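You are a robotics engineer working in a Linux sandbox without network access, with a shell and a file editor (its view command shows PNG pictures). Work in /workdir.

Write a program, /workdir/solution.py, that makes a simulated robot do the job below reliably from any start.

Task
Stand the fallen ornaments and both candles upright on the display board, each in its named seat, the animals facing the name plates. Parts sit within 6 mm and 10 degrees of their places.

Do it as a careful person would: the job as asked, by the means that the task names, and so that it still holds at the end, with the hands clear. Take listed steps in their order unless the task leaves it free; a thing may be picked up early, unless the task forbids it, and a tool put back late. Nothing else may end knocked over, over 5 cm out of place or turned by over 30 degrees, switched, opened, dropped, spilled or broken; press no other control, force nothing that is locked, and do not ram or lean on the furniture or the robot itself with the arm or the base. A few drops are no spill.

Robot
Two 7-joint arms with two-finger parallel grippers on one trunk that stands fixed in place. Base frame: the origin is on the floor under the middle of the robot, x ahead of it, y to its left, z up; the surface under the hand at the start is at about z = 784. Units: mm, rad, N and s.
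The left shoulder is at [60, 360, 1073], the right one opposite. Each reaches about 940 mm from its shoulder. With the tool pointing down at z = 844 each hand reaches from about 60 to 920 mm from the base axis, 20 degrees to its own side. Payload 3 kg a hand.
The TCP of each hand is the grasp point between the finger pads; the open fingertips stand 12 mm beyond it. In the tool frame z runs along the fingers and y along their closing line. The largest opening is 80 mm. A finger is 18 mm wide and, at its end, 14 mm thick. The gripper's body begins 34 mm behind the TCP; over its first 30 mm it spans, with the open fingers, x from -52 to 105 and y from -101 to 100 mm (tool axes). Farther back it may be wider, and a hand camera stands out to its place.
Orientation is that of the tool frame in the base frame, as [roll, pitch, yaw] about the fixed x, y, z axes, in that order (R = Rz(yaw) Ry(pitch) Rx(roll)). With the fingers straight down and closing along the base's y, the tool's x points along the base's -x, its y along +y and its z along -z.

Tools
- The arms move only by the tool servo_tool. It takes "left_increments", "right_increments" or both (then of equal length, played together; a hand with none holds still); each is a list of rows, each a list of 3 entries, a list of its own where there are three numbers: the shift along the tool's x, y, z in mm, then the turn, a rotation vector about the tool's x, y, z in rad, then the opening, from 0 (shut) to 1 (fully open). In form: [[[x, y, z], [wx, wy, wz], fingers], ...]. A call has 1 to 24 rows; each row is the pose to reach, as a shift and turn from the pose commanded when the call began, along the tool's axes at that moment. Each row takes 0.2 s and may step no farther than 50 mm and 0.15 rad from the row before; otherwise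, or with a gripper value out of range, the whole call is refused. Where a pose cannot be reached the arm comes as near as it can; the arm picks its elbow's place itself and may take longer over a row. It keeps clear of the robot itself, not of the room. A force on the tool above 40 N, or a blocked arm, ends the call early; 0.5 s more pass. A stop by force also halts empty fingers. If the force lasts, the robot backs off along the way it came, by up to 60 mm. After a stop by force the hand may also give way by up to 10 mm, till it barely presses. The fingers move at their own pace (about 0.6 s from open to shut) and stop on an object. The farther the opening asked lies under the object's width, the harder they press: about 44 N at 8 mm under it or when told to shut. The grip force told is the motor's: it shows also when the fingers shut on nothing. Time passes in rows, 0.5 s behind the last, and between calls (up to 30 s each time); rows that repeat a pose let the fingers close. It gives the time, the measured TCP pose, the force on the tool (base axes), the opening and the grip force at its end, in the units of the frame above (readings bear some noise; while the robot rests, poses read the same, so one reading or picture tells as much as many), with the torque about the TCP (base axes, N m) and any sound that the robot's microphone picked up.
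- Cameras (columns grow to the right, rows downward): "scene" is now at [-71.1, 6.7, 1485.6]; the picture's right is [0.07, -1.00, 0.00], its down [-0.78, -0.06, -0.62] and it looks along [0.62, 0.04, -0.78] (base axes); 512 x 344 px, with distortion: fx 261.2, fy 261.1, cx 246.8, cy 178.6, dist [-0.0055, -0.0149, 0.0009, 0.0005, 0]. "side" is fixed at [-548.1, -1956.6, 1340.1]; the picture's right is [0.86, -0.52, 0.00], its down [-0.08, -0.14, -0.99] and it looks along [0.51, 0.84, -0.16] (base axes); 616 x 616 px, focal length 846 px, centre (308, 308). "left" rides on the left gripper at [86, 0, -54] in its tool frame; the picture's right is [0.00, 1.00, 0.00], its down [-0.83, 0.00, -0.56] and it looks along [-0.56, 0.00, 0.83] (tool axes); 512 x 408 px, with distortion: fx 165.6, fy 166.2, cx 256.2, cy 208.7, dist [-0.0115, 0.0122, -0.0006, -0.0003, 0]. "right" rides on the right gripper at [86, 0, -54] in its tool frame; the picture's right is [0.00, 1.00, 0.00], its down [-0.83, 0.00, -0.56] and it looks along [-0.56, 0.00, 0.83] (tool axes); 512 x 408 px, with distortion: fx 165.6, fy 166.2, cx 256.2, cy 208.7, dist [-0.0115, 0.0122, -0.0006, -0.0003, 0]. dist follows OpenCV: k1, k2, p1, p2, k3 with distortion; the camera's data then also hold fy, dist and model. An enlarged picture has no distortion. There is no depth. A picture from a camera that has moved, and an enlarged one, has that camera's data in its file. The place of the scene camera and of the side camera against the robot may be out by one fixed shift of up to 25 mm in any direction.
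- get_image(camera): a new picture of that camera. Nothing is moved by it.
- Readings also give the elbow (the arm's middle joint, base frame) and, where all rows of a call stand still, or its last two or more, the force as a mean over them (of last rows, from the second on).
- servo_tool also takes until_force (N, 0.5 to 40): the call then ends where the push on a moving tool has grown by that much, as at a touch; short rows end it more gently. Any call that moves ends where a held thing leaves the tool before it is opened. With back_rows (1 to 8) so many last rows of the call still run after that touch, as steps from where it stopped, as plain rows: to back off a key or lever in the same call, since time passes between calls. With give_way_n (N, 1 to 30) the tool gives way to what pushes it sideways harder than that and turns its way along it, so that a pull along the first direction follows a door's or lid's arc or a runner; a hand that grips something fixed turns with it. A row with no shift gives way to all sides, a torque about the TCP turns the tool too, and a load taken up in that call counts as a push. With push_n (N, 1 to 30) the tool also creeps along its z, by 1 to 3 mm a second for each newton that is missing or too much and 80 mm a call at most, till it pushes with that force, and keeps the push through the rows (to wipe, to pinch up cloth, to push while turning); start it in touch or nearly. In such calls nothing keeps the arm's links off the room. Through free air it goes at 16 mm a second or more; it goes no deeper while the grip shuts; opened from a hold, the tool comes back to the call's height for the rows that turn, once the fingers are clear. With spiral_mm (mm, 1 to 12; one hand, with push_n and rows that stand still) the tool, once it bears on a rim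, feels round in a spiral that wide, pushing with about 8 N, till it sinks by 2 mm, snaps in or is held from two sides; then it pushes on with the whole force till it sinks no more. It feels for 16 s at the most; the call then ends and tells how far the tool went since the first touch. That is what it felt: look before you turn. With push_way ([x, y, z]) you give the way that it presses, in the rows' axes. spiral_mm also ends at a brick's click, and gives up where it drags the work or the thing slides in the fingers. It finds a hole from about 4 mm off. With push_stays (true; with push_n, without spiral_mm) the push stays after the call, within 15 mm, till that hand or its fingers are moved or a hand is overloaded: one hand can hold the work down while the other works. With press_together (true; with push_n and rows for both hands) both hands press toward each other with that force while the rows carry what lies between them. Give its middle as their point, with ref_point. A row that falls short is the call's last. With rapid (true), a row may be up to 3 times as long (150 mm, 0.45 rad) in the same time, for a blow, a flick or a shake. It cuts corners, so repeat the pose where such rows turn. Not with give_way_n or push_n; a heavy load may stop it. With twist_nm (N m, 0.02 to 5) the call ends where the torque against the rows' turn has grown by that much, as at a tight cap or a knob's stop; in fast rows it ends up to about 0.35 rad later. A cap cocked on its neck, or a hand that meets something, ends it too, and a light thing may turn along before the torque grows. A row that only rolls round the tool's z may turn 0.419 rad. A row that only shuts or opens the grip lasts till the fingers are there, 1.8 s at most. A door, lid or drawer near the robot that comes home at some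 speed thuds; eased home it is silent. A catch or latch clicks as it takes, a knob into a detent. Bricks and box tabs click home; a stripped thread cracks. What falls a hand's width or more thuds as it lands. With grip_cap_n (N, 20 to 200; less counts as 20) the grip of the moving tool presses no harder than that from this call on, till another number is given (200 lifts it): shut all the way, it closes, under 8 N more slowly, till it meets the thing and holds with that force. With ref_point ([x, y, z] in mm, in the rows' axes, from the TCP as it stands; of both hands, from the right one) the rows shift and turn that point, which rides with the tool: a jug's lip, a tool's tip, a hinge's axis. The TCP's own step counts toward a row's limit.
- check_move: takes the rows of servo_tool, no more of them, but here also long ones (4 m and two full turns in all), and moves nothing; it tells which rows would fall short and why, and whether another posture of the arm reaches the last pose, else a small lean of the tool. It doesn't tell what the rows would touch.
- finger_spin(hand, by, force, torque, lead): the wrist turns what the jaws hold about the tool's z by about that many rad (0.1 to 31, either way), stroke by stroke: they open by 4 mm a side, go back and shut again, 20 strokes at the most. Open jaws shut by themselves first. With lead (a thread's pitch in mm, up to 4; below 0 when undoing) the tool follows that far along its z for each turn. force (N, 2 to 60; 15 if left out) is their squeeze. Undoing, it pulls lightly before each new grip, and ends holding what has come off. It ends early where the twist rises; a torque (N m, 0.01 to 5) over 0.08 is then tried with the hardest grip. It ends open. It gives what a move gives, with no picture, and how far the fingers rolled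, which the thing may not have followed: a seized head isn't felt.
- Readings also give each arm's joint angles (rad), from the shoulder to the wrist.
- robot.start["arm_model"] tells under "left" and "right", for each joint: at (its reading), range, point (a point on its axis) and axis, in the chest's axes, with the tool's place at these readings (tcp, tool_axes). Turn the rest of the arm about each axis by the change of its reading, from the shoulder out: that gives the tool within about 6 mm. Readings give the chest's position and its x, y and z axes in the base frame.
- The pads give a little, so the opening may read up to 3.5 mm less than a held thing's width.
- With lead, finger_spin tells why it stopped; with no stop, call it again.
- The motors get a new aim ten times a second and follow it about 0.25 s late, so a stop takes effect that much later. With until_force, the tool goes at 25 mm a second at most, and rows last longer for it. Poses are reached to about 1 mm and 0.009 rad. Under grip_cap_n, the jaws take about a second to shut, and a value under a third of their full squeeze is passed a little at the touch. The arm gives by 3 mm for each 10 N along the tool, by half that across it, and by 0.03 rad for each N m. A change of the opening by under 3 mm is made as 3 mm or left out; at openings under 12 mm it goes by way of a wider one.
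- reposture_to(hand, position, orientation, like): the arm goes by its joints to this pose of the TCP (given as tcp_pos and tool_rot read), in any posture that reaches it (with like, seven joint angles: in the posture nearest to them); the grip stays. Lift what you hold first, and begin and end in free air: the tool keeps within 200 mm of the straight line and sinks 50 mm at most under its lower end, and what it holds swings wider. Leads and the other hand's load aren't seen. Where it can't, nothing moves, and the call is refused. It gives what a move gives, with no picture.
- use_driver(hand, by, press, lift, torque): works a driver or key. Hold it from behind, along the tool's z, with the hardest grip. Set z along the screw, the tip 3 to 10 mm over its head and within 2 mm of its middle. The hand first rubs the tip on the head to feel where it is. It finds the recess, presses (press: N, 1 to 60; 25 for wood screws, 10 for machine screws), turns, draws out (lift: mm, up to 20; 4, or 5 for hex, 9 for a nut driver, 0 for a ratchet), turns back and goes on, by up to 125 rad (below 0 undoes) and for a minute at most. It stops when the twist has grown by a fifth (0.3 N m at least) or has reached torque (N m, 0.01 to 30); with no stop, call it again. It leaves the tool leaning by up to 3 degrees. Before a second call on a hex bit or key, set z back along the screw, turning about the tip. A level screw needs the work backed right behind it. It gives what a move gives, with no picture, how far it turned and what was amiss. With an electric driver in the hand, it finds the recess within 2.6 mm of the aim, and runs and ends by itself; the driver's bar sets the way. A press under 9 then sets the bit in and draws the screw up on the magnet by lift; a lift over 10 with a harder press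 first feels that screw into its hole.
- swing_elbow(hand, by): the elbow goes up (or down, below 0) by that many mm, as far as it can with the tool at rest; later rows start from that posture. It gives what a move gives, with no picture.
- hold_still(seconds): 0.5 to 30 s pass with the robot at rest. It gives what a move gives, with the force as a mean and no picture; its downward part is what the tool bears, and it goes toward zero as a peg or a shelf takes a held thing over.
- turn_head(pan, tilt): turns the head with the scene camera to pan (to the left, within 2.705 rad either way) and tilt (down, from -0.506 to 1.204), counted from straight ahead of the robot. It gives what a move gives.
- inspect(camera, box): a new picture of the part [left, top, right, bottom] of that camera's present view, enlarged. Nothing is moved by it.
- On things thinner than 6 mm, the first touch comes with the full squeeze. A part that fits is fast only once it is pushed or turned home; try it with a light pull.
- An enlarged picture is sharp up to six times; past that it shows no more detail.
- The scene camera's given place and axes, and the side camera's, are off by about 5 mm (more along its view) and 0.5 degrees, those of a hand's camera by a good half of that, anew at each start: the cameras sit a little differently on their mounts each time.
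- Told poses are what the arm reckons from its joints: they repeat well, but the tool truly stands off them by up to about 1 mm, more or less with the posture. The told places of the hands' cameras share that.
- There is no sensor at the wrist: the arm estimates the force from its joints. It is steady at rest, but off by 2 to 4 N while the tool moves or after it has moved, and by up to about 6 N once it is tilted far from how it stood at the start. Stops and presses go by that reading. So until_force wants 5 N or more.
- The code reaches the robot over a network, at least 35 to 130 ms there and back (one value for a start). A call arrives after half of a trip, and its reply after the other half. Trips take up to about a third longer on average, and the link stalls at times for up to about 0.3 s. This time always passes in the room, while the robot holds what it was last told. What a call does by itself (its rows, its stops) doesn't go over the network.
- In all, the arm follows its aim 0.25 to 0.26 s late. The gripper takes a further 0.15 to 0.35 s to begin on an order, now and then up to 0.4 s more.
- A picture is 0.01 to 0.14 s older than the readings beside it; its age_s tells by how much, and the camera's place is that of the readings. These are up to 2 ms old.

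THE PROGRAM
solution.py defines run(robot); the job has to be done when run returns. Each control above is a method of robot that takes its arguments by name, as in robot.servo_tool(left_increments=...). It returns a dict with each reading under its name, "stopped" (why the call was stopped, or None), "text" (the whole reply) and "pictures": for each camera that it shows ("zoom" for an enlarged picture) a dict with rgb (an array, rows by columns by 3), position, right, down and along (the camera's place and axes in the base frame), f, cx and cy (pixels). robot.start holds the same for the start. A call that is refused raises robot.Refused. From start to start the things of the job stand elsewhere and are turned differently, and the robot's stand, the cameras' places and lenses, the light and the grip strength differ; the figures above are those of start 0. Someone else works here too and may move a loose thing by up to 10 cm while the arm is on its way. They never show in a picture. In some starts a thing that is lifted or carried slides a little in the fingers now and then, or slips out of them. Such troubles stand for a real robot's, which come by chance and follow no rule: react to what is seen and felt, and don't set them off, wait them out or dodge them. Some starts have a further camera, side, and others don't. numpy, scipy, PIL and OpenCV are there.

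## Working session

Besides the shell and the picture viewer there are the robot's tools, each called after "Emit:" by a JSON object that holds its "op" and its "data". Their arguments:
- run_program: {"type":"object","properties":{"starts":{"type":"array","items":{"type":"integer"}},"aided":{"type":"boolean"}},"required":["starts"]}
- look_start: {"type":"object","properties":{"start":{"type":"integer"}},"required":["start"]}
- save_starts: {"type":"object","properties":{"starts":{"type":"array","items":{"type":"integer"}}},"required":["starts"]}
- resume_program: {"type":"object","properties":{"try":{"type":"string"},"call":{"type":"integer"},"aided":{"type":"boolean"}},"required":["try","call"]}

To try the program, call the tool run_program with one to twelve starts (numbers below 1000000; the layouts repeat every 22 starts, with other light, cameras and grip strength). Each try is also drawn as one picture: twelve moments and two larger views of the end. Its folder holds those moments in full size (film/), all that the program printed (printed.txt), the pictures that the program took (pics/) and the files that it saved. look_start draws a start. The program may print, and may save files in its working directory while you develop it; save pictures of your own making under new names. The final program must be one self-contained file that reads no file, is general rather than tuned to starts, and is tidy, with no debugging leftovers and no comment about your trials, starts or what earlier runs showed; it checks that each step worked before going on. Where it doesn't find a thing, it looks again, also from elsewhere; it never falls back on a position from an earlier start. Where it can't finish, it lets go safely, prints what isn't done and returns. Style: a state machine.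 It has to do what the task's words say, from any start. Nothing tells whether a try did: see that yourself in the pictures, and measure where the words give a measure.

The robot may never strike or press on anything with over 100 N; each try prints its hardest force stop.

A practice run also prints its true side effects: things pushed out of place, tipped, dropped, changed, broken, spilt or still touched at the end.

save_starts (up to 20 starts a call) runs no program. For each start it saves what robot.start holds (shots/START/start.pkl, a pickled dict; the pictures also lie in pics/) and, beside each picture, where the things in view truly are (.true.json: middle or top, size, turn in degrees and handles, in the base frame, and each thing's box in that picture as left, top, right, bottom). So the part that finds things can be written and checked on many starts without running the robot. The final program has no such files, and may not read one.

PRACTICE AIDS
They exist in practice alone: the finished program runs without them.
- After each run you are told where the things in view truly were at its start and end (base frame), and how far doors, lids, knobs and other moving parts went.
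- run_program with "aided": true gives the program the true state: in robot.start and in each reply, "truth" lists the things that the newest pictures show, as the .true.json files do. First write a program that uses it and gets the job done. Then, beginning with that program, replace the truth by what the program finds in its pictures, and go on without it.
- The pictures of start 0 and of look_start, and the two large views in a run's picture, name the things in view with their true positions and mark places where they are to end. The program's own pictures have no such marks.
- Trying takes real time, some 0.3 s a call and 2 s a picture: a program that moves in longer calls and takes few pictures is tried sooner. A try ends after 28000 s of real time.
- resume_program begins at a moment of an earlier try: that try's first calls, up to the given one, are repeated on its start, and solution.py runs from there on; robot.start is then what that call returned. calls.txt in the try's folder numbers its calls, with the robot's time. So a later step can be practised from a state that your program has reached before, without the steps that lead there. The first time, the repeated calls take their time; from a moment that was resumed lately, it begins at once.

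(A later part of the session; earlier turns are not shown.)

```bash
cd /workdir; cat src/30_arm.py
```

```text
# ------------------------------------------------------- the robot's own body

OPENING = 80.0
PAD_MIDDLE, FINGERTIP = 3.0, 12.0
WRIST_BALLS = np.array([(0, 0, -135, 46), (0, 0, -175, 46), (0, 0, -210, 47), (42, 55, -140, 30),
                        (42, -55, -140, 30), (0, 80, -120, 16), (0, -80, -120, 16)], float)


class Gripper:
    """The hand's outline in its tool frame, for one opening."""

    known = {}

    def __init__(self, opening):
        half, same = opening / 2, np.eye(4)
        fingers = [(side, low, high) for side in (same, pose(turn(Z, 180))) for low, high in (
            ((-9, half, -7), (9, half + 14, FINGERTIP)),
            ((-10, half + 3, -15), (10, half + 20, -7)),
            ((-10.5, half + 3, -34), (10.5, half + 26.5, -15)))]
        palm = [(same, (-20, -101, -46), (20, 101, -34))]
        body = [(same, (-25, -102, -114), (25, 102, -46)),
                (same, (-53, -16, -84), (-25, 16, -41)),
                (pose(turn(Y, -34), (90.5, 0, -64.5)), (-12.5, -16, -16), (12.5, 16, 16)),
                (pose(turn(Y, -21), (52, 0, -82)), (-30, -7, -7), (30, 7, 7))]
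        self.in_view = Boxes(fingers + palm)
        self.boxes = Boxes(fingers + palm + body)
        self.points = np.pad(self.boxes.edge_points(26), ((0, 0), (0, 1)))
        self.fine_points = np.pad(self.boxes.edge_points(6), ((0, 0), (0, 1)))

    @classmethod
    def at(cls, opening):
        opening = round(float(np.clip(opening, 0, OPENING)))
        if opening not in cls.known:
            cls.known[opening] = cls(opening)
        return cls.known[opening]


class Obstacles:
    """Boxes and balls that a hand, its arm and its load have to keep clear of."""

    def __init__(self, boxes, balls):
        self.boxes = Boxes(boxes)
        self.balls = np.vstack(list(balls) + [[(0, 0, -1e4, 0)]])

    def near(self, balls, reach=60):
        centres, radii = balls[..., :3].reshape(-1, 3), balls[..., 3:].reshape(-1, 1)
        low, high = (centres - radii).min(0) - reach, (centres + radii).max(0) + reach
        inside = ((self.balls[:, :3] + self.balls[:, 3:] > low) & (self.balls[:, :3] - self.balls[:, 3:] < high)).all(1)
        inside[-1] = True
        return self.balls[inside]

    def hide(self, eye, points):
        return screened(eye, points, self.balls) | self.boxes.cut(eye, points, 0)

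    def ball_gap(self, balls):
        """Clearance of each set of balls (n, k, 4)."""
        to_boxes = (self.boxes.distance(balls[..., :3]) - balls[..., 3]).min(1)
        return np.minimum(to_boxes, ball_gaps(balls, self.near(balls)))

    def hand_gap(self, tools, opening):
        """Clearance of the gripper and its wrist at each tool pose (n, 4, 4)."""
        gripper = Gripper.at(opening)
        points = move_balls(tools, gripper.points)
        near = self.near(points)
        to_balls = (gripper.boxes.distance(apply(inverse(tools), near[:, :3])) - near[:, 3]).min(1)
        to_boxes = self.boxes.distance(points[..., :3]).min(1)
        return np.minimum(np.minimum(to_balls, to_boxes), self.ball_gap(move_balls(tools, WRIST_BALLS)))


class Arm:
    """Kinematics and rough outline of one arm, from the robot's arm model."""

    REST = np.array([0, -0.3, 0, 2.2, 0, 1.2, -0.4])
    STIFFNESS = np.array([0.05, 0.1, 0.6, 0, 0.15, 0, 0.02])
    ELBOW_STRETCHED = 0.64

    def __init__(self, model, chest):
        self.at = np.array(model["at"])
        self.low, self.high = np.array(model["range"]).T
        self.low[3] = self.ELBOW_STRETCHED
        self.points = apply(chest, model["point"])
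        self.axes = unit(model["axis"]) @ chest[:3, :3].T
        self.tool = chest @ pose(Rotation.from_matrix(np.array(model["tool_axes"]).T).as_matrix(), model["tcp"])
        self.cross = np.array([np.cross(np.eye(3), axis) for axis in self.axes])
        self.shoulder = self.points[1]
        self.column = np.array([(*(self.shoulder - Z * drop), radius)
                                for drop, radius in ((0, 125), (110, 70), (190, 75), (270, 100))])
        upper, elbow, wrist = self.points[2], self.points[3], self.points[4]
        back = self.axes[4] * np.sign(self.axes[4] @ (elbow - wrist))
        inward = -self.axes[5] * np.sign(self.shoulder[1])
        balls = [(2, self.shoulder + (upper - self.shoulder) * t, 66) for t in (0.45, 0.75)]
        balls += [(3, elbow + self.axes[3] * side, 62) for side in (-50, 50)]
        balls += [(4, wrist + back * along + inward * side, radius) for along, side, radius in (
            (330, 0, 62), (270, 0, 60), (215, 15, 60), (165, 60, 50), (115, 82, 44), (65, 88, 46),
            (0, 78, 55), (0, 30, 56), (0, 0, 54))]
        self.link = np.array([link for link, _, _ in balls])
        self.balls = np.array([(*centre, radius) for _, centre, radius in balls])

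    def links(self, joints):
        """Motion of each link from the model's posture: (n, 7, 4, 4) for joints (n, 7)."""
        angle = (joints - self.at)[..., None, None]
        steps = np.zeros(joints.shape + (4, 4))
        steps[..., :3, :3] = np.eye(3) + np.sin(angle) * self.cross + (1 - np.cos(angle)) * (self.cross @ self.cross)
        steps[..., :3, 3] = self.points - np.einsum("nkij,kj->nki", steps[..., :3, :3], self.points)
        steps[..., 3, 3] = 1
        for k in range(1, 7):
            steps[:, k] = steps[:, k - 1] @ steps[:, k]
        return steps

    def outline(self, joints):
        """Tool poses and the balls of the links."""
        links = self.links(joints)
        own = links[:, self.link]
        balls = np.tile(self.balls, (len(joints), 1, 1))
        balls[..., :3] = np.einsum("nkij,kj->nki", own[..., :3, :3], self.balls[:, :3]) + own[..., :3, 3]
        return links[:, 6] @ self.tool, balls

    def refine(self, tools, joints, rounds, relax):
        """Damped least squares from the given joints; returns the joints and which of them arrived."""
        joints = joints.copy()
        for k in range(rounds):
            links = self.links(joints)
            now = links[:, 6] @ self.tool
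            error = np.hstack([(tools[:, :3, 3] - now[:, :3, 3]) / 300,
                               rotvec(tools[:, :3, :3] @ np.swapaxes(now[:, :3, :3], 1, 2))])
            axes = np.einsum("nkij,kj->nki", links[..., :3, :3], self.axes)
            points = np.einsum("nkij,kj->nki", links[..., :3, :3], self.points) + links[..., :3, 3]
            jacobian = np.concatenate([np.cross(axes, now[:, None, :3, 3] - points) / 300, axes], 2)
            pull = np.zeros_like(joints)
            if relax and k < rounds - 6:
                pull = 0.6 * self.STIFFNESS * (self.REST - joints)
                pull += np.maximum(0, self.low + 0.4 - joints) - np.maximum(0, joints - self.high + 0.4)
            rest = error - np.einsum("nki,nk->ni", jacobian, pull)
            solved = np.linalg.solve(np.swapaxes(jacobian, 1, 2) @ jacobian + 1e-3 * np.eye(6), rest[..., None])
            step = pull + (jacobian @ solved)[..., 0]
            step *= np.minimum(1, 0.5 / np.maximum(np.abs(step).max(1, keepdims=True), 1e-9))
            joints = np.clip(joints + step, self.low + 0.08, self.high - 0.08)
        return joints, np.linalg.norm(error, axis=1) < 0.003

    def postures(self, tools):
        """Several postures for each tool pose (n, k, 7) and their costs (n, k), infinite where there is none."""
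        seeds = np.array([(0, 0.1, 0, 2.0, q5, 1.2, q7) for q5 in (-1.2, 1.2) for q7 in (-2.6, -0.8, 1.0)])
        seeds = np.tile(seeds, (len(tools), 1, 1))
        wrist = apply(tools, (0, 0, -200)) - self.shoulder
        seeds[..., 0] = np.arctan2(wrist[:, 1], wrist[:, 0])[:, None] * self.axes[0, 2]
        joints, found = self.refine(np.repeat(tools, seeds.shape[1], 0), seeds.reshape(-1, 7), 32, True)
        return joints.reshape(seeds.shape), np.where(found, self.awkwardness(joints), np.inf).reshape(seeds.shape[:2])

    def awkwardness(self, joints):
        slack = np.minimum(joints - self.low, self.high - joints)
        return (self.STIFFNESS * (joints - self.REST) ** 2 + 20 * np.maximum(0, 0.4 - slack) ** 2).sum(-1)

    def follow(self, joints, tools):
        """Joints along a run of tool poses, or None where the arm cannot follow."""
        path, found = self.refine(tools, np.tile(joints, (len(tools), 1)), 14, False)
        return path if found.all() else None
```

```bash
cd /workdir; cat > /tmp/pairs.py <<'E'
def mk(shape,grips):
    s=Shape.__new__(Shape); s.__dict__.update({k:v for k,v in shape.__dict__.items() if k!='grasps'}); s.grips=[(*g,False) for g in grips]; return s.grasps
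def width_at(shape,tool):
    balls=move_balls(inverse(tool),shape.balls)
    outside=np.maximum(np.abs(balls[:,[0,2]]-(0,PAD_MIDDLE))-9,0); b=balls[:,3]**2-(outside**2).sum(1)
    s,b=balls[b>0,1],np.sqrt(b[b>0])
    return ((s+b).max()-(s-b).min()) if len(s) else 0
def loss(shape,g):
    return g.width-min(width_at(shape,g.tool@pose(None,(8*math.cos(a),0,8*math.sin(a)))) for a in np.arange(8)*math.pi/4)
W={'lion':(0,37,33),'panda':(0,34,33),'rhino':(0,36,33),'tiger':(7,37,38)}
name=sys.argv[1]; sh=SHAPES[name]; wx,wz,sz=W[name]
DEPTHS=((12.5,0),(9,1))
givers=mk(sh,[((wx+dx,0,wz),turn(X,roll)@Z,ALL_ROUND,0) for roll in (0,20,-20) for dx in (-3,0,3,6)])
givers=[g for g in givers if g.tool[1,2]>.8 and g.lean>=89 and g.tool[2,1]>0]
takers=mk(sh,[((x,0,sz),Y,range(-90,91,10),0) for x in list(np.arange(-30,-14,2.5))+list(np.arange(17.5,41,2.5))])
takers=[t for t in takers if loss(sh,t)<4]
print(name,len(givers),len(takers))
tools=np.array([t.tool for t in takers]); sl=lambda t:round(math.degrees(math.atan2(-t.tool[0,2],-t.tool[2,2])))
best={}
for g in givers:
    rel=inverse(g.tool)@tools; q=mutual_gaps(Gripper.at(g.width),Gripper.at(min(t.opening for t in takers)),rel)
    for k in np.flatnonzero(q>1):
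        t=takers[k]; key=(sl(t),round(g.cost),round(g.lean))
        if key in best and q[k]<best[key][0]: continue
        gap=passing_gap(g,t,rel[k])
        if gap>best.get(key,(1,))[0]: best[key]=(gap,g,t)
for key in sorted(best):
    gap,g,t=best[key]
    if key[1]<2 and abs(key[0])<=70: print(key,f'gap {gap:.1f} giver {g.tool[:3,3].round()} dir{g.tool[:3,2].round(1)} c{g.cost:.1f} loss{loss(sh,g):.1f}| taker {t.tool[:3,3].round()} c{t.cost:.1f} loss{loss(sh,t):.1f} w{t.width:.0f} head{t.headroom:.0f}')
E
sed -i 's/^import pickle/import pickle,sys/' dev/fake.py; (tools/run.sh /tmp/pairs.py panda > /tmp/p1.txt 2>&1 &); tools/run.sh /tmp/pairs.py tiger > /tmp/p2.txt 2>&1; sleep 20; cat /tmp/p1.txt /tmp/p2.txt
```

```text
panda 4 478
(20, 0, 110) gap 5.2 giver [ 0.  0. 35.] dir[0.  0.9 0.3] c0.2 loss0.3| taker [39.  0. 36.] c1.0 loss1.0 w27 head21
(20, 1, 110) gap 8.3 giver [ 0. -3. 33.] dir[0.  0.9 0.3] c1.2 loss0.0| taker [41.  0. 36.] c1.0 loss2.1 w27 head21
(30, 0, 110) gap 4.8 giver [ 0.  0. 35.] dir[0.  0.9 0.3] c0.2 loss0.3| taker [42.  0. 36.] c1.0 loss0.9 w27 head21
(30, 1, 110) gap 8.3 giver [ 0. -3. 33.] dir[0.  0.9 0.3] c1.2 loss0.0| taker [42.  0. 36.] c1.0 loss0.9 w27 head21
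(40, 0, 110) gap 4.1 giver [ 0.  0. 35.] dir[0.  0.9 0.3] c0.2 loss0.3| taker [42.  0. 35.] c1.0 loss1.4 w27 head20
(40, 1, 110) gap 7.5 giver [ 0. -3. 33.] dir[0.  0.9 0.3] c1.2 loss0.0| taker [42.  0. 35.] c1.0 loss1.4 w27 head20
(50, 0, 110) gap 3.3 giver [ 0.  0. 35.] dir[0.  0.9 0.3] c0.2 loss0.3| taker [42.  0. 35.] c1.0 loss2.5 w28 head20
(50, 1, 110) gap 6.7 giver [ 0. -3. 33.] dir[0.  0.9 0.3] c1.2 loss0.0| taker [42.  0. 35.] c1.0 loss2.5 w28 head20
(60, 0, 110) gap 2.4 giver [ 0.  0. 35.] dir[0.  0.9 0.3] c0.2 loss0.3| taker [43.  0. 34.] c1.0 loss2.4 w27 head9
(60, 1, 110) gap 5.8 giver [ 0. -3. 33.] dir[0.  0.9 0.3] c1.2 loss0.0| taker [43.  0. 34.] c1.0 loss2.4 w27 head9
(70, 0, 110) gap 1.5 giver [ 0.  0. 35.] dir[0.  0.9 0.3] c0.2 loss0.3| taker [40.  0. 34.] c1.0 loss3.5 w29 head-45
(70, 1, 110) gap 5.0 giver [ 0. -3. 33.] dir[0.  0.9 0.3] c1.2 loss0.0| taker [43.  0. 34.] c1.0 loss2.7 w27 head-45
tiger 53 477
(-70, 1, 110) gap 1.3 giver [ 4.  0. 37.] dir[-0.2  0.9  0.3] c0.6 loss0.7| taker [-30.  -0.  39.] c1.0 loss2.4 w32 head-40
(-60, 0, 110) gap 2.7 giver [ 7.  0. 37.] dir[0.  0.9 0.3] c0.0 loss0.4| taker [-30.  -0.  40.] c1.0 loss1.8 w32 head14
(-60, 1, 110) gap 7.0 giver [ 4.  0. 37.] dir[-0.2  0.9  0.3] c0.6 loss0.7| taker [-30.  -0.  40.] c1.0 loss1.8 w32 head-20
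(-50, 0, 110) gap 4.4 giver [ 7.  0. 37.] dir[0.  0.9 0.3] c0.0 loss0.4| taker [-32.  -0.  40.] c1.0 loss3.2 w32 head-2
(-50, 1, 110) gap 8.4 giver [ 4.  0. 37.] dir[-0.2  0.9  0.3] c0.6 loss0.7| taker [-32.  -0.  40.] c1.0 loss3.2 w32 head25
(-40, 0, 110) gap 4.3 giver [ 7.  0. 37.] dir[0.  0.9 0.3] c0.0 loss0.4| taker [-32.  -0.  40.] c1.0 loss2.5 w32 head25
(-40, 1, 90) gap 1.5 giver [ 7. -3. 37.] dir[0. 1. 0.] c1.0 loss0.0| taker [-22.  -0.  38.] c0.0 loss0.2 w32 head12
(-40, 1, 110) gap 8.0 giver [ 4.  0. 37.] dir[-0.2  0.9  0.3] c0.6 loss0.7| taker [-32.  -0.  40.] c1.0 loss2.5 w32 head25
(-30, 0, 90) gap 6.9 giver [ 7.  0. 37.] dir[-0.2  1.   0. ] c0.4 loss0.6| taker [-29.  -0.  41.] c1.0 loss1.6 w32 head26
(-30, 0, 110) gap 3.0 giver [ 7.  0. 37.] dir[0.  0.9 0.3] c0.0 loss0.4| taker [-30.  -0.  38.] c0.0 loss3.9 w32 head23
(-30, 1, 90) gap 6.9 giver [ 8. -3. 37.] dir[-0.2  1.   0. ] c1.3 loss0.1| taker [-29.  -0.  41.] c1.0 loss1.6 w32 head26
(-30, 1, 110) gap 6.2 giver [ 4.  0. 37.] dir[-0.2  0.9  0.3] c0.6 loss0.7| taker [-30.  -0.  38.] c0.0 loss3.9 w32 head23
(-20, 0, 90) gap 9.1 giver [ 7.  0. 37.] dir[-0.2  1.   0. ] c0.4 loss0.6| taker [-29.  -0.  41.] c1.0 loss1.9 w32 head26
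(-20, 0, 110) gap 2.8 giver [ 7.  0. 37.] dir[0.  0.9 0.3] c0.0 loss0.4| taker [-29.  -0.  41.] c1.0 loss1.9 w32 head26
(-20, 1, 90) gap 10.6 giver [ 8. -3. 37.] dir[-0.2  1.   0. ] c1.3 loss0.1| taker [-29.  -0.  41.] c1.0 loss1.9 w32 head26
(-20, 1, 110) gap 6.3 giver [ 4.  0. 37.] dir[-0.2  0.9  0.3] c0.6 loss0.7| taker [-29.  -0.  41.] c1.0 loss1.9 w32 head26
(-10, 0, 90) gap 1.7 giver [ 7.  0. 37.] dir[-0.2  1.   0. ] c0.4 loss0.6| taker [-28.  -0.  41.] c1.0 loss2.4 w32 head28
(-10, 1, 90) gap 2.3 giver [ 8. -3. 37.] dir[-0.2  1.   0. ] c1.3 loss0.1| taker [-28.  -0.  41.] c1.0 loss2.4 w32 head28
(0, 0, 90) gap 4.7 giver [ 4.  0. 37.] dir[0.5 0.9 0. ] c0.2 loss1.1| taker [35.  0. 41.] c1.0 loss0.9 w34 head29
(0, 1, 90) gap 4.8 giver [ 2. -3. 37.] dir[0.5 0.9 0. ] c1.0 loss0.8| taker [38.  0. 41.] c1.0 loss3.7 w34 head29
(10, 0, 90) gap 5.2 giver [ 4.  0. 37.] dir[0.5 0.9 0. ] c0.2 loss1.1| taker [36.  0. 41.] c1.0 loss1.1 w34 head28
(10, 0, 109) gap 1.5 giver [10.  0. 38.] dir[0.3 0.9 0.3] c0.2 loss4.6| taker [36.  0. 41.] c1.0 loss1.1 w34 head28
(10, 1, 90) gap 7.8 giver [ 3. -3. 37.] dir[0.3 0.9 0. ] c1.0 loss0.2| taker [36.  0. 41.] c1.0 loss1.1 w34 head28
(10, 1, 109) gap 4.3 giver [ 7.  0. 37.] dir[0.3 0.9 0.3] c0.7 loss0.7| taker [36.  0. 41.] c1.0 loss1.1 w34 head28
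(20, 0, 90) gap 12.0 giver [ 4.  0. 37.] dir[0.5 0.9 0. ] c0.2 loss1.1| taker [36.  0. 41.] c1.0 loss1.3 w34 head26
(20, 0, 109) gap 6.8 giver [10.  0. 38.] dir[0.3 0.9 0.3] c0.2 loss4.6| taker [36.  0. 41.] c1.0 loss1.3 w34 head26
(20, 0, 110) gap 2.8 giver [ 7.  0. 37.] dir[0.2 0.9 0.3] c0.3 loss0.7| taker [36.  0. 41.] c1.0 loss1.3 w34 head26
(20, 1, 90) gap 13.4 giver [ 2. -3. 37.] dir[0.5 0.9 0. ] c1.0 loss0.8| taker [36.  0. 41.] c1.0 loss1.3 w34 head26
(20, 1, 109) gap 9.7 giver [ 9. -3. 37.] dir[0.3 0.9 0.3] c1.2 loss3.8| taker [36.  0. 41.] c1.0 loss1.3 w34 head26
(20, 1, 110) gap 5.2 giver [ 6. -3. 36.] dir[0.2 0.9 0.3] c1.0 loss0.0| taker [36.  0. 41.] c1.0 loss1.3 w34 head26
(30, 0, 90) gap 16.2 giver [ 4.  0. 37.] dir[0.5 0.9 0. ] c0.2 loss1.1| taker [39.  0. 41.] c1.0 loss3.1 w34 head26
(30, 0, 109) gap 8.7 giver [10.  0. 38.] dir[0.3 0.9 0.3] c0.2 loss4.6| taker [39.  0. 41.] c1.0 loss3.1 w34 head26
(30, 0, 110) gap 4.7 giver [ 7.  0. 37.] dir[0.2 0.9 0.3] c0.3 loss0.7| taker [39.  0. 41.] c1.0 loss3.1 w34 head26
(30, 1, 90) gap 19.5 giver [ 2. -3. 37.] dir[0.5 0.9 0. ] c1.0 loss0.8| taker [39.  0. 41.] c1.0 loss3.1 w34 head26
(30, 1, 109) gap 11.5 giver [ 7.  0. 37.] dir[0.3 0.9 0.3] c0.7 loss0.7| taker [39.  0. 41.] c1.0 loss3.1 w34 head26
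(30, 1, 110) gap 7.2 giver [ 6. -3. 36.] dir[0.2 0.9 0.3] c1.0 loss0.0| taker [39.  0. 41.] c1.0 loss3.1 w34 head26
(40, 0, 90) gap 18.1 giver [ 4.  0. 37.] dir[0.5 0.9 0. ] c0.2 loss1.1| taker [39.  0. 40.] c1.0 loss1.8 w34 head15
(40, 0, 109) gap 8.7 giver [10.  0. 38.] dir[0.3 0.9 0.3] c0.2 loss4.6| taker [39.  0. 40.] c1.0 loss1.8 w34 head25
(40, 0, 110) gap 4.7 giver [ 7.  0. 37.] dir[0.2 0.9 0.3] c0.3 loss0.7| taker [39.  0. 40.] c1.0 loss1.8 w34 head25
(40, 1, 90) gap 21.4 giver [ 2. -3. 37.] dir[0.5 0.9 0. ] c1.0 loss0.8| taker [39.  0. 40.] c1.0 loss1.8 w34 head15
(40, 1, 109) gap 11.6 giver [ 9. -3. 37.] dir[0.3 0.9 0.3] c1.2 loss3.8| taker [39.  0. 40.] c1.0 loss1.8 w34 head25
(40, 1, 110) gap 7.6 giver [ 6. -3. 36.] dir[0.2 0.9 0.3] c1.0 loss0.0| taker [39.  0. 40.] c1.0 loss1.8 w34 head25
(50, 0, 90) gap 21.0 giver [ 4.  0. 37.] dir[0.5 0.9 0. ] c0.2 loss1.1| taker [42.  0. 40.] c1.0 loss3.6 w34 head25
(50, 0, 109) gap 11.3 giver [10.  0. 38.] dir[0.3 0.9 0.3] c0.2 loss4.6| taker [42.  0. 40.] c1.0 loss3.6 w34 head25
(50, 0, 110) gap 7.3 giver [ 7.  0. 37.] dir[0.2 0.9 0.3] c0.3 loss0.7| taker [42.  0. 40.] c1.0 loss3.6 w34 head25
(50, 1, 90) gap 24.5 giver [ 2. -3. 37.] dir[0.5 0.9 0. ] c1.0 loss0.8| taker [42.  0. 40.] c1.0 loss3.6 w34 head25
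(50, 1, 109) gap 14.0 giver [ 9. -3. 37.] dir[0.3 0.9 0.3] c1.2 loss3.8| taker [42.  0. 40.] c1.0 loss3.6 w34 head25
(50, 1, 110) gap 9.8 giver [ 6. -3. 36.] dir[0.2 0.9 0.3] c1.0 loss0.0| taker [42.  0. 40.] c1.0 loss3.6 w34 head25
```

```bash
cd /workdir; for r in 019 020 023; do echo == $r; W=150 tools/brief.sh $r | grep -E "load|plan|TROUBLE|grip |SOUND" | grep -v "moved \[ *-*0\.[0-9] *-*0\.[0-9]* *-*0\.[0-9]* " | head -42; done
```

```text
== 019
 plan panda right pass cost 8.3 [663. -36. 812. 177. -1. -1.] at [ 0. -6. 34.] lean 100 w 34
 grip 33.2 33.6 23.7 [0.5, 0.4, 0.4]
 plan panda right pass_on cost 1.2 [ 375. -9. 891. -163. -53. 106.] at [26. 0. 39.] lean 40 w 34
 load panda [58, 59] [0.63 0.63] moved [-0.8 -1.3 0.9 -6.3 1.7 1.3] err[ 0.2 -0.3 -0.3] tilt 89/89 yaw 103/102.0 w 32.5 0.8s
 load panda [66, 67] [0.63 0.66] moved [-0. 0. -0.1 0.4 -0.1 0.1] err[ 0.3 -0.3 -0.5] tilt 90/89 yaw 104/102.0 w 32.5 0.8s
 grip 34.6 34.2 23.9 [-0.4, 0.1, 0.3]
 plan panda left place cost 1.7 [ 503. 123. 833. -180. -40. 0.] None
 TROUBLE reposture_to was refused: it found no way there; nothing moved
 plan panda left place cost 1.7 [ 503. 123. 833. -180. -40. 0.] None
 TROUBLE reposture_to was refused: it found no way there; nothing moved
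 plan panda left place cost 1.7 [ 503. 123. 833. -180. -40. 0.] None
 TROUBLE reposture_to was refused: it found no way there; nothing moved
 plan panda left place cost 1.7 [ 503. 123. 833. -180. -40. 0.] None
 TROUBLE reposture_to was refused: it found no way there; nothing moved
 plan panda left place cost 1.7 [ 503. 123. 833. -180. -40. 0.] None
 TROUBLE reposture_to was refused: it found no way there; nothing moved
 plan panda left place cost 1.7 [ 503. 123. 833. -180. -40. 0.] None
 TROUBLE reposture_to was refused: it found no way there; nothing moved
 TROUBLE there was no way on for the panda
== 020
 plan panda left pass cost 10.6 [663. -36. 813. 177. -1. -1.] at [ 0. -6. 34.] lean 100 w 34
 grip 33.2 33.6 24.2 [0.9, -0.5, -0.3]
 plan panda left pass_on cost 4.9 [ 383. -4. 900. -125. -2. 145.] at [26. 0. 39.] lean 40 w 34
 load panda [32, 33] [0.65 0.64] moved [-1.5 -0.3 -0. 0.3 0.8 -0.3] err[0.9 0.9 0.5] tilt 45/46 yaw 145/145.0 w 33.2 0.7s
 grip 34.8 34.2 23.7 [-5.1, 3.1, -1.0]
 plan panda right place cost 3.4 [ 503. 123. 833. -180. -40. 0.] None
 load panda [34, 35] [0.69 0.5 ] moved [-0.2 0. -1.6 2. 1.1 0.3] err[0.1 0.6 1.5] tilt 2/1 yaw -179/-180.0 w 34.8 0.8s
 load panda [38, 39] [0.59 0.5 ] moved [-0. -0.1 -0.1 0.1 0.4 0.2] err[0.6 0.2 1.6] tilt 1/1 yaw -180/179.0 w 34.8 0.8s
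 plan lion right pass cost 8.9 [ 665. 190. 811. 173. 10. -175.] at [-1. -6. 38.] lean 90 w 26
 grip 25.6 26.0 23.7 [-0.3, 1.9, -0.7]
 plan lion right pass_on cost 4.4 [373. -11. 894. 152. 49. -90.] at [24. 0. 39.] lean 30 w 31
 SOUND 185 ['heard: thud']
 TROUBLE the lion slipped out of the right hand
 plan lion right pass cost 12.5 [186. 232. 809. 170. -7. 75.] at [-3. -6. 34.] lean 120 w 25
 TROUBLE reposture_to was refused: it found no way there; nothing moved
 TROUBLE the lion is not where it was
 plan lion right pass cost 11.7 [ 188. 230. 812. -172. 5. -104.] at [-3. -6. 34.] lean 120 w 25
 TROUBLE reposture_to was refused: it found no way there; nothing moved
 plan lion right pass cost 14.9 [ 188. 232. 811. -170. 5. -103.] at [-3. -6. 34.] lean 120 w 25
 TROUBLE reposture_to was refused: it found no way there; nothing moved
 plan lion right pass cost 14.4 [181. 239. 808. 172. -5. 69.] at [ 0. -6. 36.] lean 110 w 26
 TROUBLE reposture_to was refused: it found no way there; nothing moved
== 023
```

```bash
cd /workdir; ls -d runs/02[0-4]*; grep -h "load " runs/016_start*/log.txt runs/02[1-4]*/log.txt 2>/dev/null | python3 -c "
import sys,re
for l in sys.stdin:
    m=re.search(r'moved \[(.*?)\]',l)
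    if m:
        v=[float(x) for x in m.group(1).split()]
        if max(map(abs,v[:3]))>3.5: print(re.sub(' +',' ',l.strip())[:150])
"; W=170 tools/brief.sh 023 | tail -40
```

```text
runs/020_start13
runs/021_start1
runs/022_start1
runs/023_start13
runs/024_start0
runs/024_start2
load spray [78, 79] [0.77 0.8 ] moved [-3.6 -1.1 0.6 1.1 0.6 0.7] err[0.9 4.3 0.5] tilt 1/1 yaw -1/-90.0 w 34.6 0.5s
{'left_tcp_pos': [364.7, 8.9, 909.1], 'left_tool_rot': [-2.325, 0.698, -2.323], 'left_contact_force': [-0.3, -0.4, 0.4], 'left_wrist_torque': [0.1, -0.09, 0.19], 'left_wi
878 [ 0.41 0.18 0.04 2.45 -1.98 0.32 -0.79] astray 10.0 low 878.0 -> it found no way there; nothing moved
878 [ 1.78 0.68 -1. 2.3 2.39 -0.03 1.76] astray 115.0 low 811.0 -> ok [ 1.76 0.66 -0.99 2.29 2.43 -0.04 1.7 ] None
878 [ 1.16 0.38 -0.35 2.57 0.97 -0.47 -3.29] astray 148.0 low 840.0 -> ok [ 1.2 0.39 -0.4 2.58 0.94 -0.45 -3.25] None
 no like ok [ 0.1 0.19 0.36 2.46 -1.97 0.37 -0.83] None
900 [ 0.41 0.12 0.03 2.47 -1.88 0.3 -0.89] astray 9.0 low 898.0 -> it found no way there; nothing moved
900 [ 1.79 0.6 -1.02 2.31 2.32 -0.09 1.78] astray 113.0 low 829.0 -> ok [ 1.12 0.39 -0.38 2.17 0.67 0.85 -0.31] stopped (left hand): the held thing left the tool
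 no like ok [ 0.34 0.12 0.1 2.47 -1.9 0.3 -0.89] None
950 [ 0.4 -0.02 0.04 2.53 -1.62 0.27 -1.17] astray 11.0 low 910.0 -> ok [ 0.36 -0.02 0.07 2.52 -1.63 0.27 -1.17] None
 no like ok [ 0.34 -0.02 0.09 2.52 -1.63 0.27 -1.16] None
```

```bash
cd /workdir; sed -i 's/if key\[1\]<2 and abs(key\[0\])<=70/if key[1]<2 and abs(key[0])<=50 and gap>3.5/' /tmp/pairs.py; (tools/run.sh /tmp/pairs.py lion > /tmp/p1.txt 2>&1 &); tools/run.sh /tmp/pairs.py rhino > /tmp/p2.txt 2>&1; sleep 15; cat /tmp/p1.txt /tmp/p2.txt | sed 's/  */ /g'
```

```text
lion 32 453
(-50, 1, 110) gap 6.3 giver [ 1. -3. 36.] dir[-0.2 0.9 0.3] c1.4 loss0.4| taker [-30. 0. 33.] c0.0 loss4.0 w29 head-9
(-40, 1, 110) gap 5.8 giver [ 1. -3. 36.] dir[-0.2 0.9 0.3] c1.4 loss0.4| taker [-27. 0. 35.] c1.0 loss3.2 w29 head10
(-30, 1, 110) gap 5.3 giver [ 1. -3. 36.] dir[-0.2 0.9 0.3] c1.4 loss0.4| taker [-26. 0. 36.] c1.0 loss2.8 w29 head21
(-20, 1, 90) gap 4.8 giver [ 1. -3. 37.] dir[-0.2 1. 0. ] c1.0 loss0.4| taker [-29. 0. 36.] c1.0 loss3.7 w29 head21
(-20, 1, 110) gap 4.8 giver [ 1. -3. 36.] dir[-0.2 0.9 0.3] c1.4 loss0.4| taker [-29. 0. 36.] c1.0 loss3.7 w29 head21
(20, 0, 110) gap 9.0 giver [ 0. 1. 37.] dir[0.2 0.9 0.3] c0.4 loss0.4| taker [36. 0. 36.] c1.0 loss3.9 w32 head21
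(20, 1, 110) gap 10.9 giver [-1. -3. 36.] dir[0.2 0.9 0.3] c1.4 loss0.4| taker [36. 0. 36.] c1.0 loss3.9 w32 head21
(30, 0, 110) gap 6.4 giver [ 0. 1. 37.] dir[0.2 0.9 0.3] c0.4 loss0.4| taker [34. 0. 36.] c1.0 loss3.4 w32 head21
(30, 1, 110) gap 8.3 giver [-1. -3. 36.] dir[0.2 0.9 0.3] c1.4 loss0.4| taker [34. 0. 36.] c1.0 loss3.4 w32 head21
(40, 0, 110) gap 6.2 giver [ 0. 1. 37.] dir[0.2 0.9 0.3] c0.4 loss0.4| taker [34. 0. 35.] c1.0 loss3.7 w32 head20
(40, 1, 90) gap 3.6 giver [-1. -3. 37.] dir[0.2 1. 0. ] c1.0 loss0.4| taker [30. 0. 33.] c0.0 loss2.1 w31 head18
(40, 1, 110) gap 8.4 giver [-1. -3. 36.] dir[0.2 0.9 0.3] c1.4 loss0.4| taker [34. 0. 35.] c1.0 loss3.7 w32 head10
(50, 0, 110) gap 4.3 giver [ 0. 1. 37.] dir[0.2 0.9 0.3] c0.4 loss0.4| taker [32. 0. 35.] c1.0 loss3.4 w32 head20
(50, 1, 90) gap 3.7 giver [-1. -3. 37.] dir[0.2 1. 0. ] c1.0 loss0.4| taker [27. 0. 33.] c0.4 loss1.4 w31 head18
(50, 1, 110) gap 7.3 giver [-1. -3. 36.] dir[0.2 0.9 0.3] c1.4 loss0.4| taker [32. 0. 35.] c1.0 loss3.4 w32 head20
rhino 4 354
(20, 0, 110) gap 5.5 giver [ 0. 0. 37.] dir[0. 0.9 0.3] c0.2 loss0.3| taker [41. 0. 36.] c1.5 loss3.2 w26 head21
(20, 1, 110) gap 8.3 giver [ 0. -3. 35.] dir[0. 0.9 0.3] c1.2 loss0.0| taker [41. 0. 36.] c1.5 loss3.2 w26 head21
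```

```bash
cd /workdir; PYTHONPATH=tools python3 - <<'E'
from sub import *
f='src/35_shapes.py'
between(f,'def animal_grips(waist, shoulder):','def head_grips(x, z):','''def animal_grips(waist, height, hip, shoulder, feet):
    """Across the flanks, from back to belly between the legs, or from back to feet. Places are along the body."""
    grips = [((waist, 0, height), Y, ALL_ROUND, 0)]
    grips += [((x, 0, height - 2), Y, range(-40, 41, 10), abs(x - waist) / 40)
              for x in (hip, (hip + waist) / 2, (waist + shoulder) / 2, shoulder)]
    for roll in range(-30, 31, 10):
        closing = turn(X, roll) @ Z
        grips += [((waist - back, 0, height), closing, SIDEWAYS, abs(roll) / 100 + back / 20) for back in (0, 3)]
        grips += [((x, 0, height) - 9 * closing, closing, SIDEWAYS, 0.5 + abs(roll) / 50) for x in feet if abs(roll) < 30]
    return grips


''')
sub(f,"ALL_ROUND, HALF_ROUND = range(0, 360, 10), range(0, 181, 10)\n","ALL_ROUND, HALF_ROUND = range(0, 360, 10), range(0, 181, 10)\nSIDEWAYS = [side + lean for side in (0, 180) for lean in range(-50, 51, 10)]\n")
sub(f,"(9.0, 1.3), (5.5, 3.4))","(9.0, 1.5), (5.5, 6.0))")
sub(f,"animal_grips((0, 37), (21, 33))","animal_grips(0, 37, -18, 23, (-19,))")
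sub(f,"animal_grips((0, 34), (18.5, 33))","animal_grips(0, 34, -17, 19, (-17, 17))")
sub(f,"animal_grips((0, 36), (20, 33))","animal_grips(0, 36, -18, 20, (-18, 18))")
sub(f,"animal_grips((7, 37), (28, 38))","animal_grips(7, 38, -20, 30, (31,))")
f='src/70_plans.py'
between(f,'def plan_pick(cell, thing, purposes):','        for hand in cell.hands.values():','''def purpose_costs(shape, grasps, costs, purpose, bound):
    """The costs of the grasps with those of a purpose added, as far as they may be among the cheapest."""
    totals = np.full(len(costs), np.inf)
    for number in np.argsort(costs + PURPOSES[purpose])[:np.isfinite(costs).sum()]:
        if costs[number] + PURPOSES[purpose] > min(bound, totals.min() + 3):
            break
        totals[number] = costs[number] + PURPOSES[purpose] + purpose_cost(shape, grasps[number], purpose)
    return totals


def plan_pick(cell, thing, purposes):
    """The best reach to grip the thing for one of the purposes; with it come its grasp and purpose."""
    grasps, frames, ways, costs = pick_options(cell, thing, "shift" in purposes)
    best = None
    for purpose in purposes if np.isfinite(costs).any() else ():
        totals = purpose_costs(thing.shape, grasps, costs, purpose, best.cost if best else np.inf)
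''')
E
cat tools/sub.py; sed -n '/^def purpose_costs/,$p' src/70_plans.py | head -30
```

```text
def sub(f,a,b,n=1):
    f='/workdir/'+f; s=open(f).read(); assert s.count(a)>=1,(f,a); open(f,'w').write(s.replace(a,b) if n==0 else s.replace(a,b,n))
def between(f,a,b,new):
    f='/workdir/'+f; s=open(f).read(); i=s.index(a); j=s.index(b,i) if b else len(s); open(f,'w').write(s[:i]+new+s[j:])
def purpose_costs(shape, grasps, costs, purpose, bound):
    """The costs of the grasps with those of a purpose added, as far as they may be among the cheapest."""
    totals = np.full(len(costs), np.inf)
    for number in np.argsort(costs + PURPOSES[purpose])[:np.isfinite(costs).sum()]:
        if costs[number] + PURPOSES[purpose] > min(bound, totals.min() + 3):
            break
        totals[number] = costs[number] + PURPOSES[purpose] + purpose_cost(shape, grasps[number], purpose)
    return totals


def plan_pick(cell, thing, purposes):
    """The best reach to grip the thing for one of the purposes; with it come its grasp and purpose."""
    grasps, frames, ways, costs = pick_options(cell, thing, "shift" in purposes)
    best = None
    for purpose in purposes if np.isfinite(costs).any() else ():
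        totals = purpose_costs(thing.shape, grasps, costs, purpose, best.cost if best else np.inf)
        for hand in cell.hands.values():
            tried = set()
            for reach in reaches(hand, ways, totals, cell.obstacles(hand, parked=True)):
                grasp = grasps[reach.number]
                if len(tried) > 8 or (best and reach.cost > best.cost):
                    break
                onward = None if grasp in tried else plan_onward(hand, thing, grasp, purpose, frames[reach.number])
                tried.add(grasp)
                if onward:
                    reach.cost += onward.cost / 2
                    reach.grasp, reach.place, reach.purpose = grasp, frames[reach.number], purpose
                    best = reach if best is None or reach.cost < best.cost else best
                    break
    return best
```

```bash
cd /workdir; PYTHONPATH=tools python3 - <<'E'
from sub import *
f='src/70_plans.py'
between(f,'def purpose_costs(','def plan_pick(','''def purpose_costs(shape, grasps, costs, purpose, bound):
    """The costs of the grasps with those of a purpose added. Passes are slow to judge, so only the likely ones are."""
    costs, totals = costs + PURPOSES[purpose], np.full(len(costs), np.inf)
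    for number in np.argsort(costs)[:(costs < bound).sum()]:
        if purpose == "pass" and np.isfinite(totals).sum() > 24 and costs[number] > totals.min():
            break
        totals[number] = costs[number] + purpose_cost(shape, grasps[number], purpose)
    return totals


''')
E
python3 - <<'E'
s=open('/workdir/dev/plan0.py').read()
s=s.replace('''at{r.grasp.tool[:3,3].round()} lean''','''at{apply(r.grasp.tool,(0,0,12)).round()} dir{r.grasp.tool[:3,2].round(1)} lean''').replace('''s+=f" -> at{g.tool[:3,3].round()} lean{g.lean:.0f} pc''','''s+=f" -> at{apply(g.tool,(0,0,12)).round()} dir{g.tool[:3,2].round(1)} gap{passing_gap(r.grasp,g,inverse(r.grasp.tool)@g.tool):.0f} pc''').replace("print('  ',t.name,s,","print('  ',t.name,' '.join(s.split()),")
open('/workdir/dev/plan0.py','w').write(s)
E
cat dev/plan0.py > /tmp/play.py; echo 'for n in map(int,sys.argv[1:]): play(n); sys.stdout.flush()' >> /tmp/play.py; (timeout 550 tools/run.sh /tmp/play.py 0 1 > /tmp/pa.txt 2>&1 &) ; timeout 550 tools/run.sh /tmp/play.py 8 14 > /tmp/pb.txt 2>&1; sleep 15; cat /tmp/pa.txt /tmp/pb.txt | uniq
```

```text
start 0 freshener False
   flowers r shift c1.4 at[-9. 0. 70.] dir[0.9 0. 0.5] lean120/36 w72 [-15. -50. 0.] on1.2 1.1s
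   panda r pass c8.4 at[15. 14. 28.] dir[-0.2 1. 0.2] lean100/9 w53 -> at[-13. 0. 20.] dir[ 0.3 0. -0.9] gap8 pc1.3 c2.1 on0.6 7.1s
   rhino r pass c8.9 at[16. 12. 30.] dir[-0.2 0.9 0.3] lean110/9 w56 -> at[-14. 0. 22.] dir[ 0.3 0. -0.9] gap9 pc1.1 c2.0 on0.8 5.4s
   lion l pass c10.9 at[-19. 9. 24.] dir[0. 1. 0.] lean90/6 w49 -> at[19. 0. 23.] dir[-0.3 0. -0.9] gap9 pc1.3 c2.5 on1.0 4.3s
   spray l stand c4.5 at[ 0. 12. 73.] dir[ 0. 1. -0.] lean90/3 w35 on0.7 1.4s
   spray l seat c3.3 at[ 0. 8. 63.] dir[ 0. 0.6 -0.8] lean40/40 w35 on1.1 0.4s
   -- candle ('seat', 'stand', 'pass')
   candle r seat c1.3 at[ 0. 2. 28.] dir[ 0. 0.2 -1. ] lean10/10 w50 on0.5 2.2s
   -- candle ('seat', 'stand', 'pass')
   tiger r pass c11.8 at[ 4. -8. 37.] dir[-0.3 -0.9 0. ] lean90/26 w28 -> at[-18. -0. 24.] dir[ 0.2 0. -1. ] gap3 pc1.5 c4.6 on2.3 4.8s
   -- candle ('seat', 'stand', 'pass')
   -- flowers ('shift',)
   -- candle ('lay',)
   candle l shift c5.7 at[-3. 7. 36.] dir[-0.3 0.8 0.6] lean124/42 w68 [-15. -60. 0.] on1.2 2.3s
   candle r pass c8.2 at[ 0. 7. 37.] dir[0. 0.8 0.6] lean130/42 w50 -> at[ 0. 0. 34.] dir[ 0. 0. -1.] gap9 pc0.4 c1.8 on0.2 18.7s
   flowers l pass c17.5 at[-9. 0. 40.] dir[0.9 0. 0.5] lean120/36 w63 -> at[ 7. -0. 52.] dir[-1. 0. -0.2] gap16 pc2.7 c9.9 on3.1 7.8s
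undone []
start 1 freshener False
   panda r pass c8.7 at[-15. 14. 27.] dir[0.2 1. 0.2] lean100/11 w52 -> at[15. 0. 20.] dir[-0.3 0. -0.9] gap9 pc1.2 c1.9 on0.7 2.4s
   -- rhino ('seat', 'stand', 'pass')
   lion l pass c10.6 at[-19. 9. 24.] dir[0. 1. 0.] lean90/6 w49 -> at[19. 0. 23.] dir[-0.3 0. -0.9] gap9 pc1.3 c3.0 on1.0 2.1s
   -- rhino ('seat', 'stand', 'pass')
   spray l stand c4.4 at[ 0. 12. 58.] dir[ 0. 1. -0.2] lean80/7 w35 on0.6 1.2s
   -- rhino ('seat', 'stand', 'pass')
   spray l seat c3.3 at[ 0. 8. 63.] dir[ 0. 0.6 -0.8] lean40/40 w35 on1.1 0.5s
   -- rhino ('seat', 'stand', 'pass')
   -- candle ('seat', 'stand', 'pass')
   candle l seat c1.3 at[ 0. 2. 28.] dir[ 0. 0.2 -1. ] lean10/9 w50 on0.5 2.3s
   -- rhino ('seat', 'stand', 'pass')
   candle l pass c8.8 at[ 0. 7. 37.] dir[0. 0.8 0.6] lean130/42 w50 -> at[ 0. 0. 34.] dir[ 0. 0. -1.] gap9 pc0.4 c1.9 on0.2 2.0s
   -- rhino ('seat', 'stand', 'pass')
   -- tiger ('seat', 'stand', 'pass')
   flowers r shift c1.6 at[-9. 0. 70.] dir[0.9 0. 0.5] lean120/36 w72 [-15. -30. 0.] on1.2 0.9s
   rhino r pass c9.5 at[16. 15. 31.] dir[-0.2 0.9 0.3] lean110/9 w56 -> at[-14. 0. 22.] dir[ 0.3 0. -0.9] gap9 pc1.1 c3.2 on1.5 2.9s
   tiger l pass c11.7 at[-0. -8. 37.] dir[-0.5 -0.9 0. ] lean90/36 w28 -> at[-16. -0. 24.] dir[ 0.3 0. -0.9] gap6 pc1.9 c2.1 on0.6 3.4s
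   flowers l pass c13.1 at[-7. 0. 46.] dir[1. 0. 0.2] lean100/16 w66 -> at[ 7. -0. 62.] dir[-1. 0. -0.2] gap17 pc2.7 c4.6 on2.7 3.5s
undone []
start 8 freshener False
   flowers l shift c1.4 at[-9. 0. 70.] dir[0.9 0. 0.5] lean120/36 w72 [-15. -50. 0.] on1.2 0.9s
   panda r pass c8.7 at[-15. 14. 27.] dir[0.2 1. 0.2] lean100/11 w52 -> at[15. 0. 20.] dir[-0.3 0. -0.9] gap9 pc1.2 c1.9 on0.7 6.9s
   rhino r pass c9.1 at[16. 15. 31.] dir[-0.2 0.9 0.3] lean110/9 w56 -> at[-14. 0. 22.] dir[ 0.3 0. -0.9] gap9 pc1.1 c2.3 on0.7 6.4s
   lion l pass c10.6 at[-19. 9. 24.] dir[0. 1. 0.] lean90/6 w49 -> at[19. 0. 23.] dir[-0.3 0. -0.9] gap9 pc1.3 c3.0 on1.0 4.6s
   spray l stand c4.5 at[ 0. 12. 73.] dir[ 0. 1. -0.] lean90/3 w35 on0.7 1.3s
   spray l seat c3.3 at[ 0. 8. 63.] dir[ 0. 0.6 -0.8] lean40/40 w35 on1.1 0.4s
   candle l pass c7.9 at[ 0. 8. 36.] dir[0. 0.9 0.5] lean120/32 w50 -> at[ 0. 0. 34.] dir[ 0. 0. -1.] gap5 pc1.3 c1.6 on0.2 17.7s
   candle l seat c1.5 at[ 0. 2. 28.] dir[ 0. 0.2 -1. ] lean10/9 w50 on0.5 2.1s
   tiger l pass c14.3 at[28. -5. 29.] dir[-0.5 -0.9 0. ] lean90/36 w58 -> at[-4. -0. 24.] dir[ 0.2 0. -1. ] gap9 pc0.7 c1.5 on0.2 5.3s
   flowers l pass c10.0 at[-9. 0. 70.] dir[0.9 0. 0.5] lean120/36 w72 -> at[ 7. -0. 62.] dir[-1. 0. -0.2] gap11 pc2.7 c4.7 on2.7 3.7s
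undone []
start 14 freshener False
   flowers l shift c1.4 at[-9. 0. 70.] dir[0.9 0. 0.5] lean120/36 w72 [-15. -50. 0.] on1.1 0.5s
   panda r pass c8.7 at[-15. 14. 27.] dir[0.2 1. 0.2] lean100/11 w52 -> at[15. 0. 20.] dir[-0.3 0. -0.9] gap9 pc1.2 c1.9 on0.7 3.4s
   rhino r pass c9.1 at[16. 15. 31.] dir[-0.2 0.9 0.3] lean110/9 w56 -> at[-14. 0. 22.] dir[ 0.3 0. -0.9] gap9 pc1.1 c2.3 on0.7 3.0s
   lion l pass c10.6 at[-19. 9. 24.] dir[0. 1. 0.] lean90/6 w49 -> at[19. 0. 23.] dir[-0.3 0. -0.9] gap9 pc1.3 c3.0 on1.0 2.8s
   spray l stand c4.4 at[ 0. 12. 58.] dir[ 0. 1. -0.2] lean80/7 w35 on0.6 1.5s
   spray l seat c3.3 at[ 0. 8. 63.] dir[ 0. 0.6 -0.8] lean40/40 w35 on1.1 0.6s
   candle l pass c8.2 at[ 0. 8. 36.] dir[0. 0.9 0.5] lean120/32 w50 -> at[ 0. 0. 34.] dir[ 0. 0. -1.] gap5 pc1.3 c1.8 on0.2 3.7s
   candle l seat c1.3 at[ 0. 2. 28.] dir[ 0. 0.2 -1. ] lean10/9 w50 on0.6 1.5s
   tiger l pass c14.0 at[29. -5. 29.] dir[-0.3 -0.9 0. ] lean90/26 w58 -> at[-4. -0. 24.] dir[ 0.2 0. -1. ] gap13 pc0.7 c1.6 on0.2 1.8s
   flowers l pass c10.0 at[-9. 0. 70.] dir[0.9 0. 0.5] lean120/36 w72 -> at[ 7. -0. 62.] dir[-1. 0. -0.2] gap11 pc2.7 c4.7 on2.7 2.4s
undone []
```

```bash
cd /workdir; tools/build.sh dev/record.py dev/trace.py
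```

```text
2349 /workdir/solution.py
```

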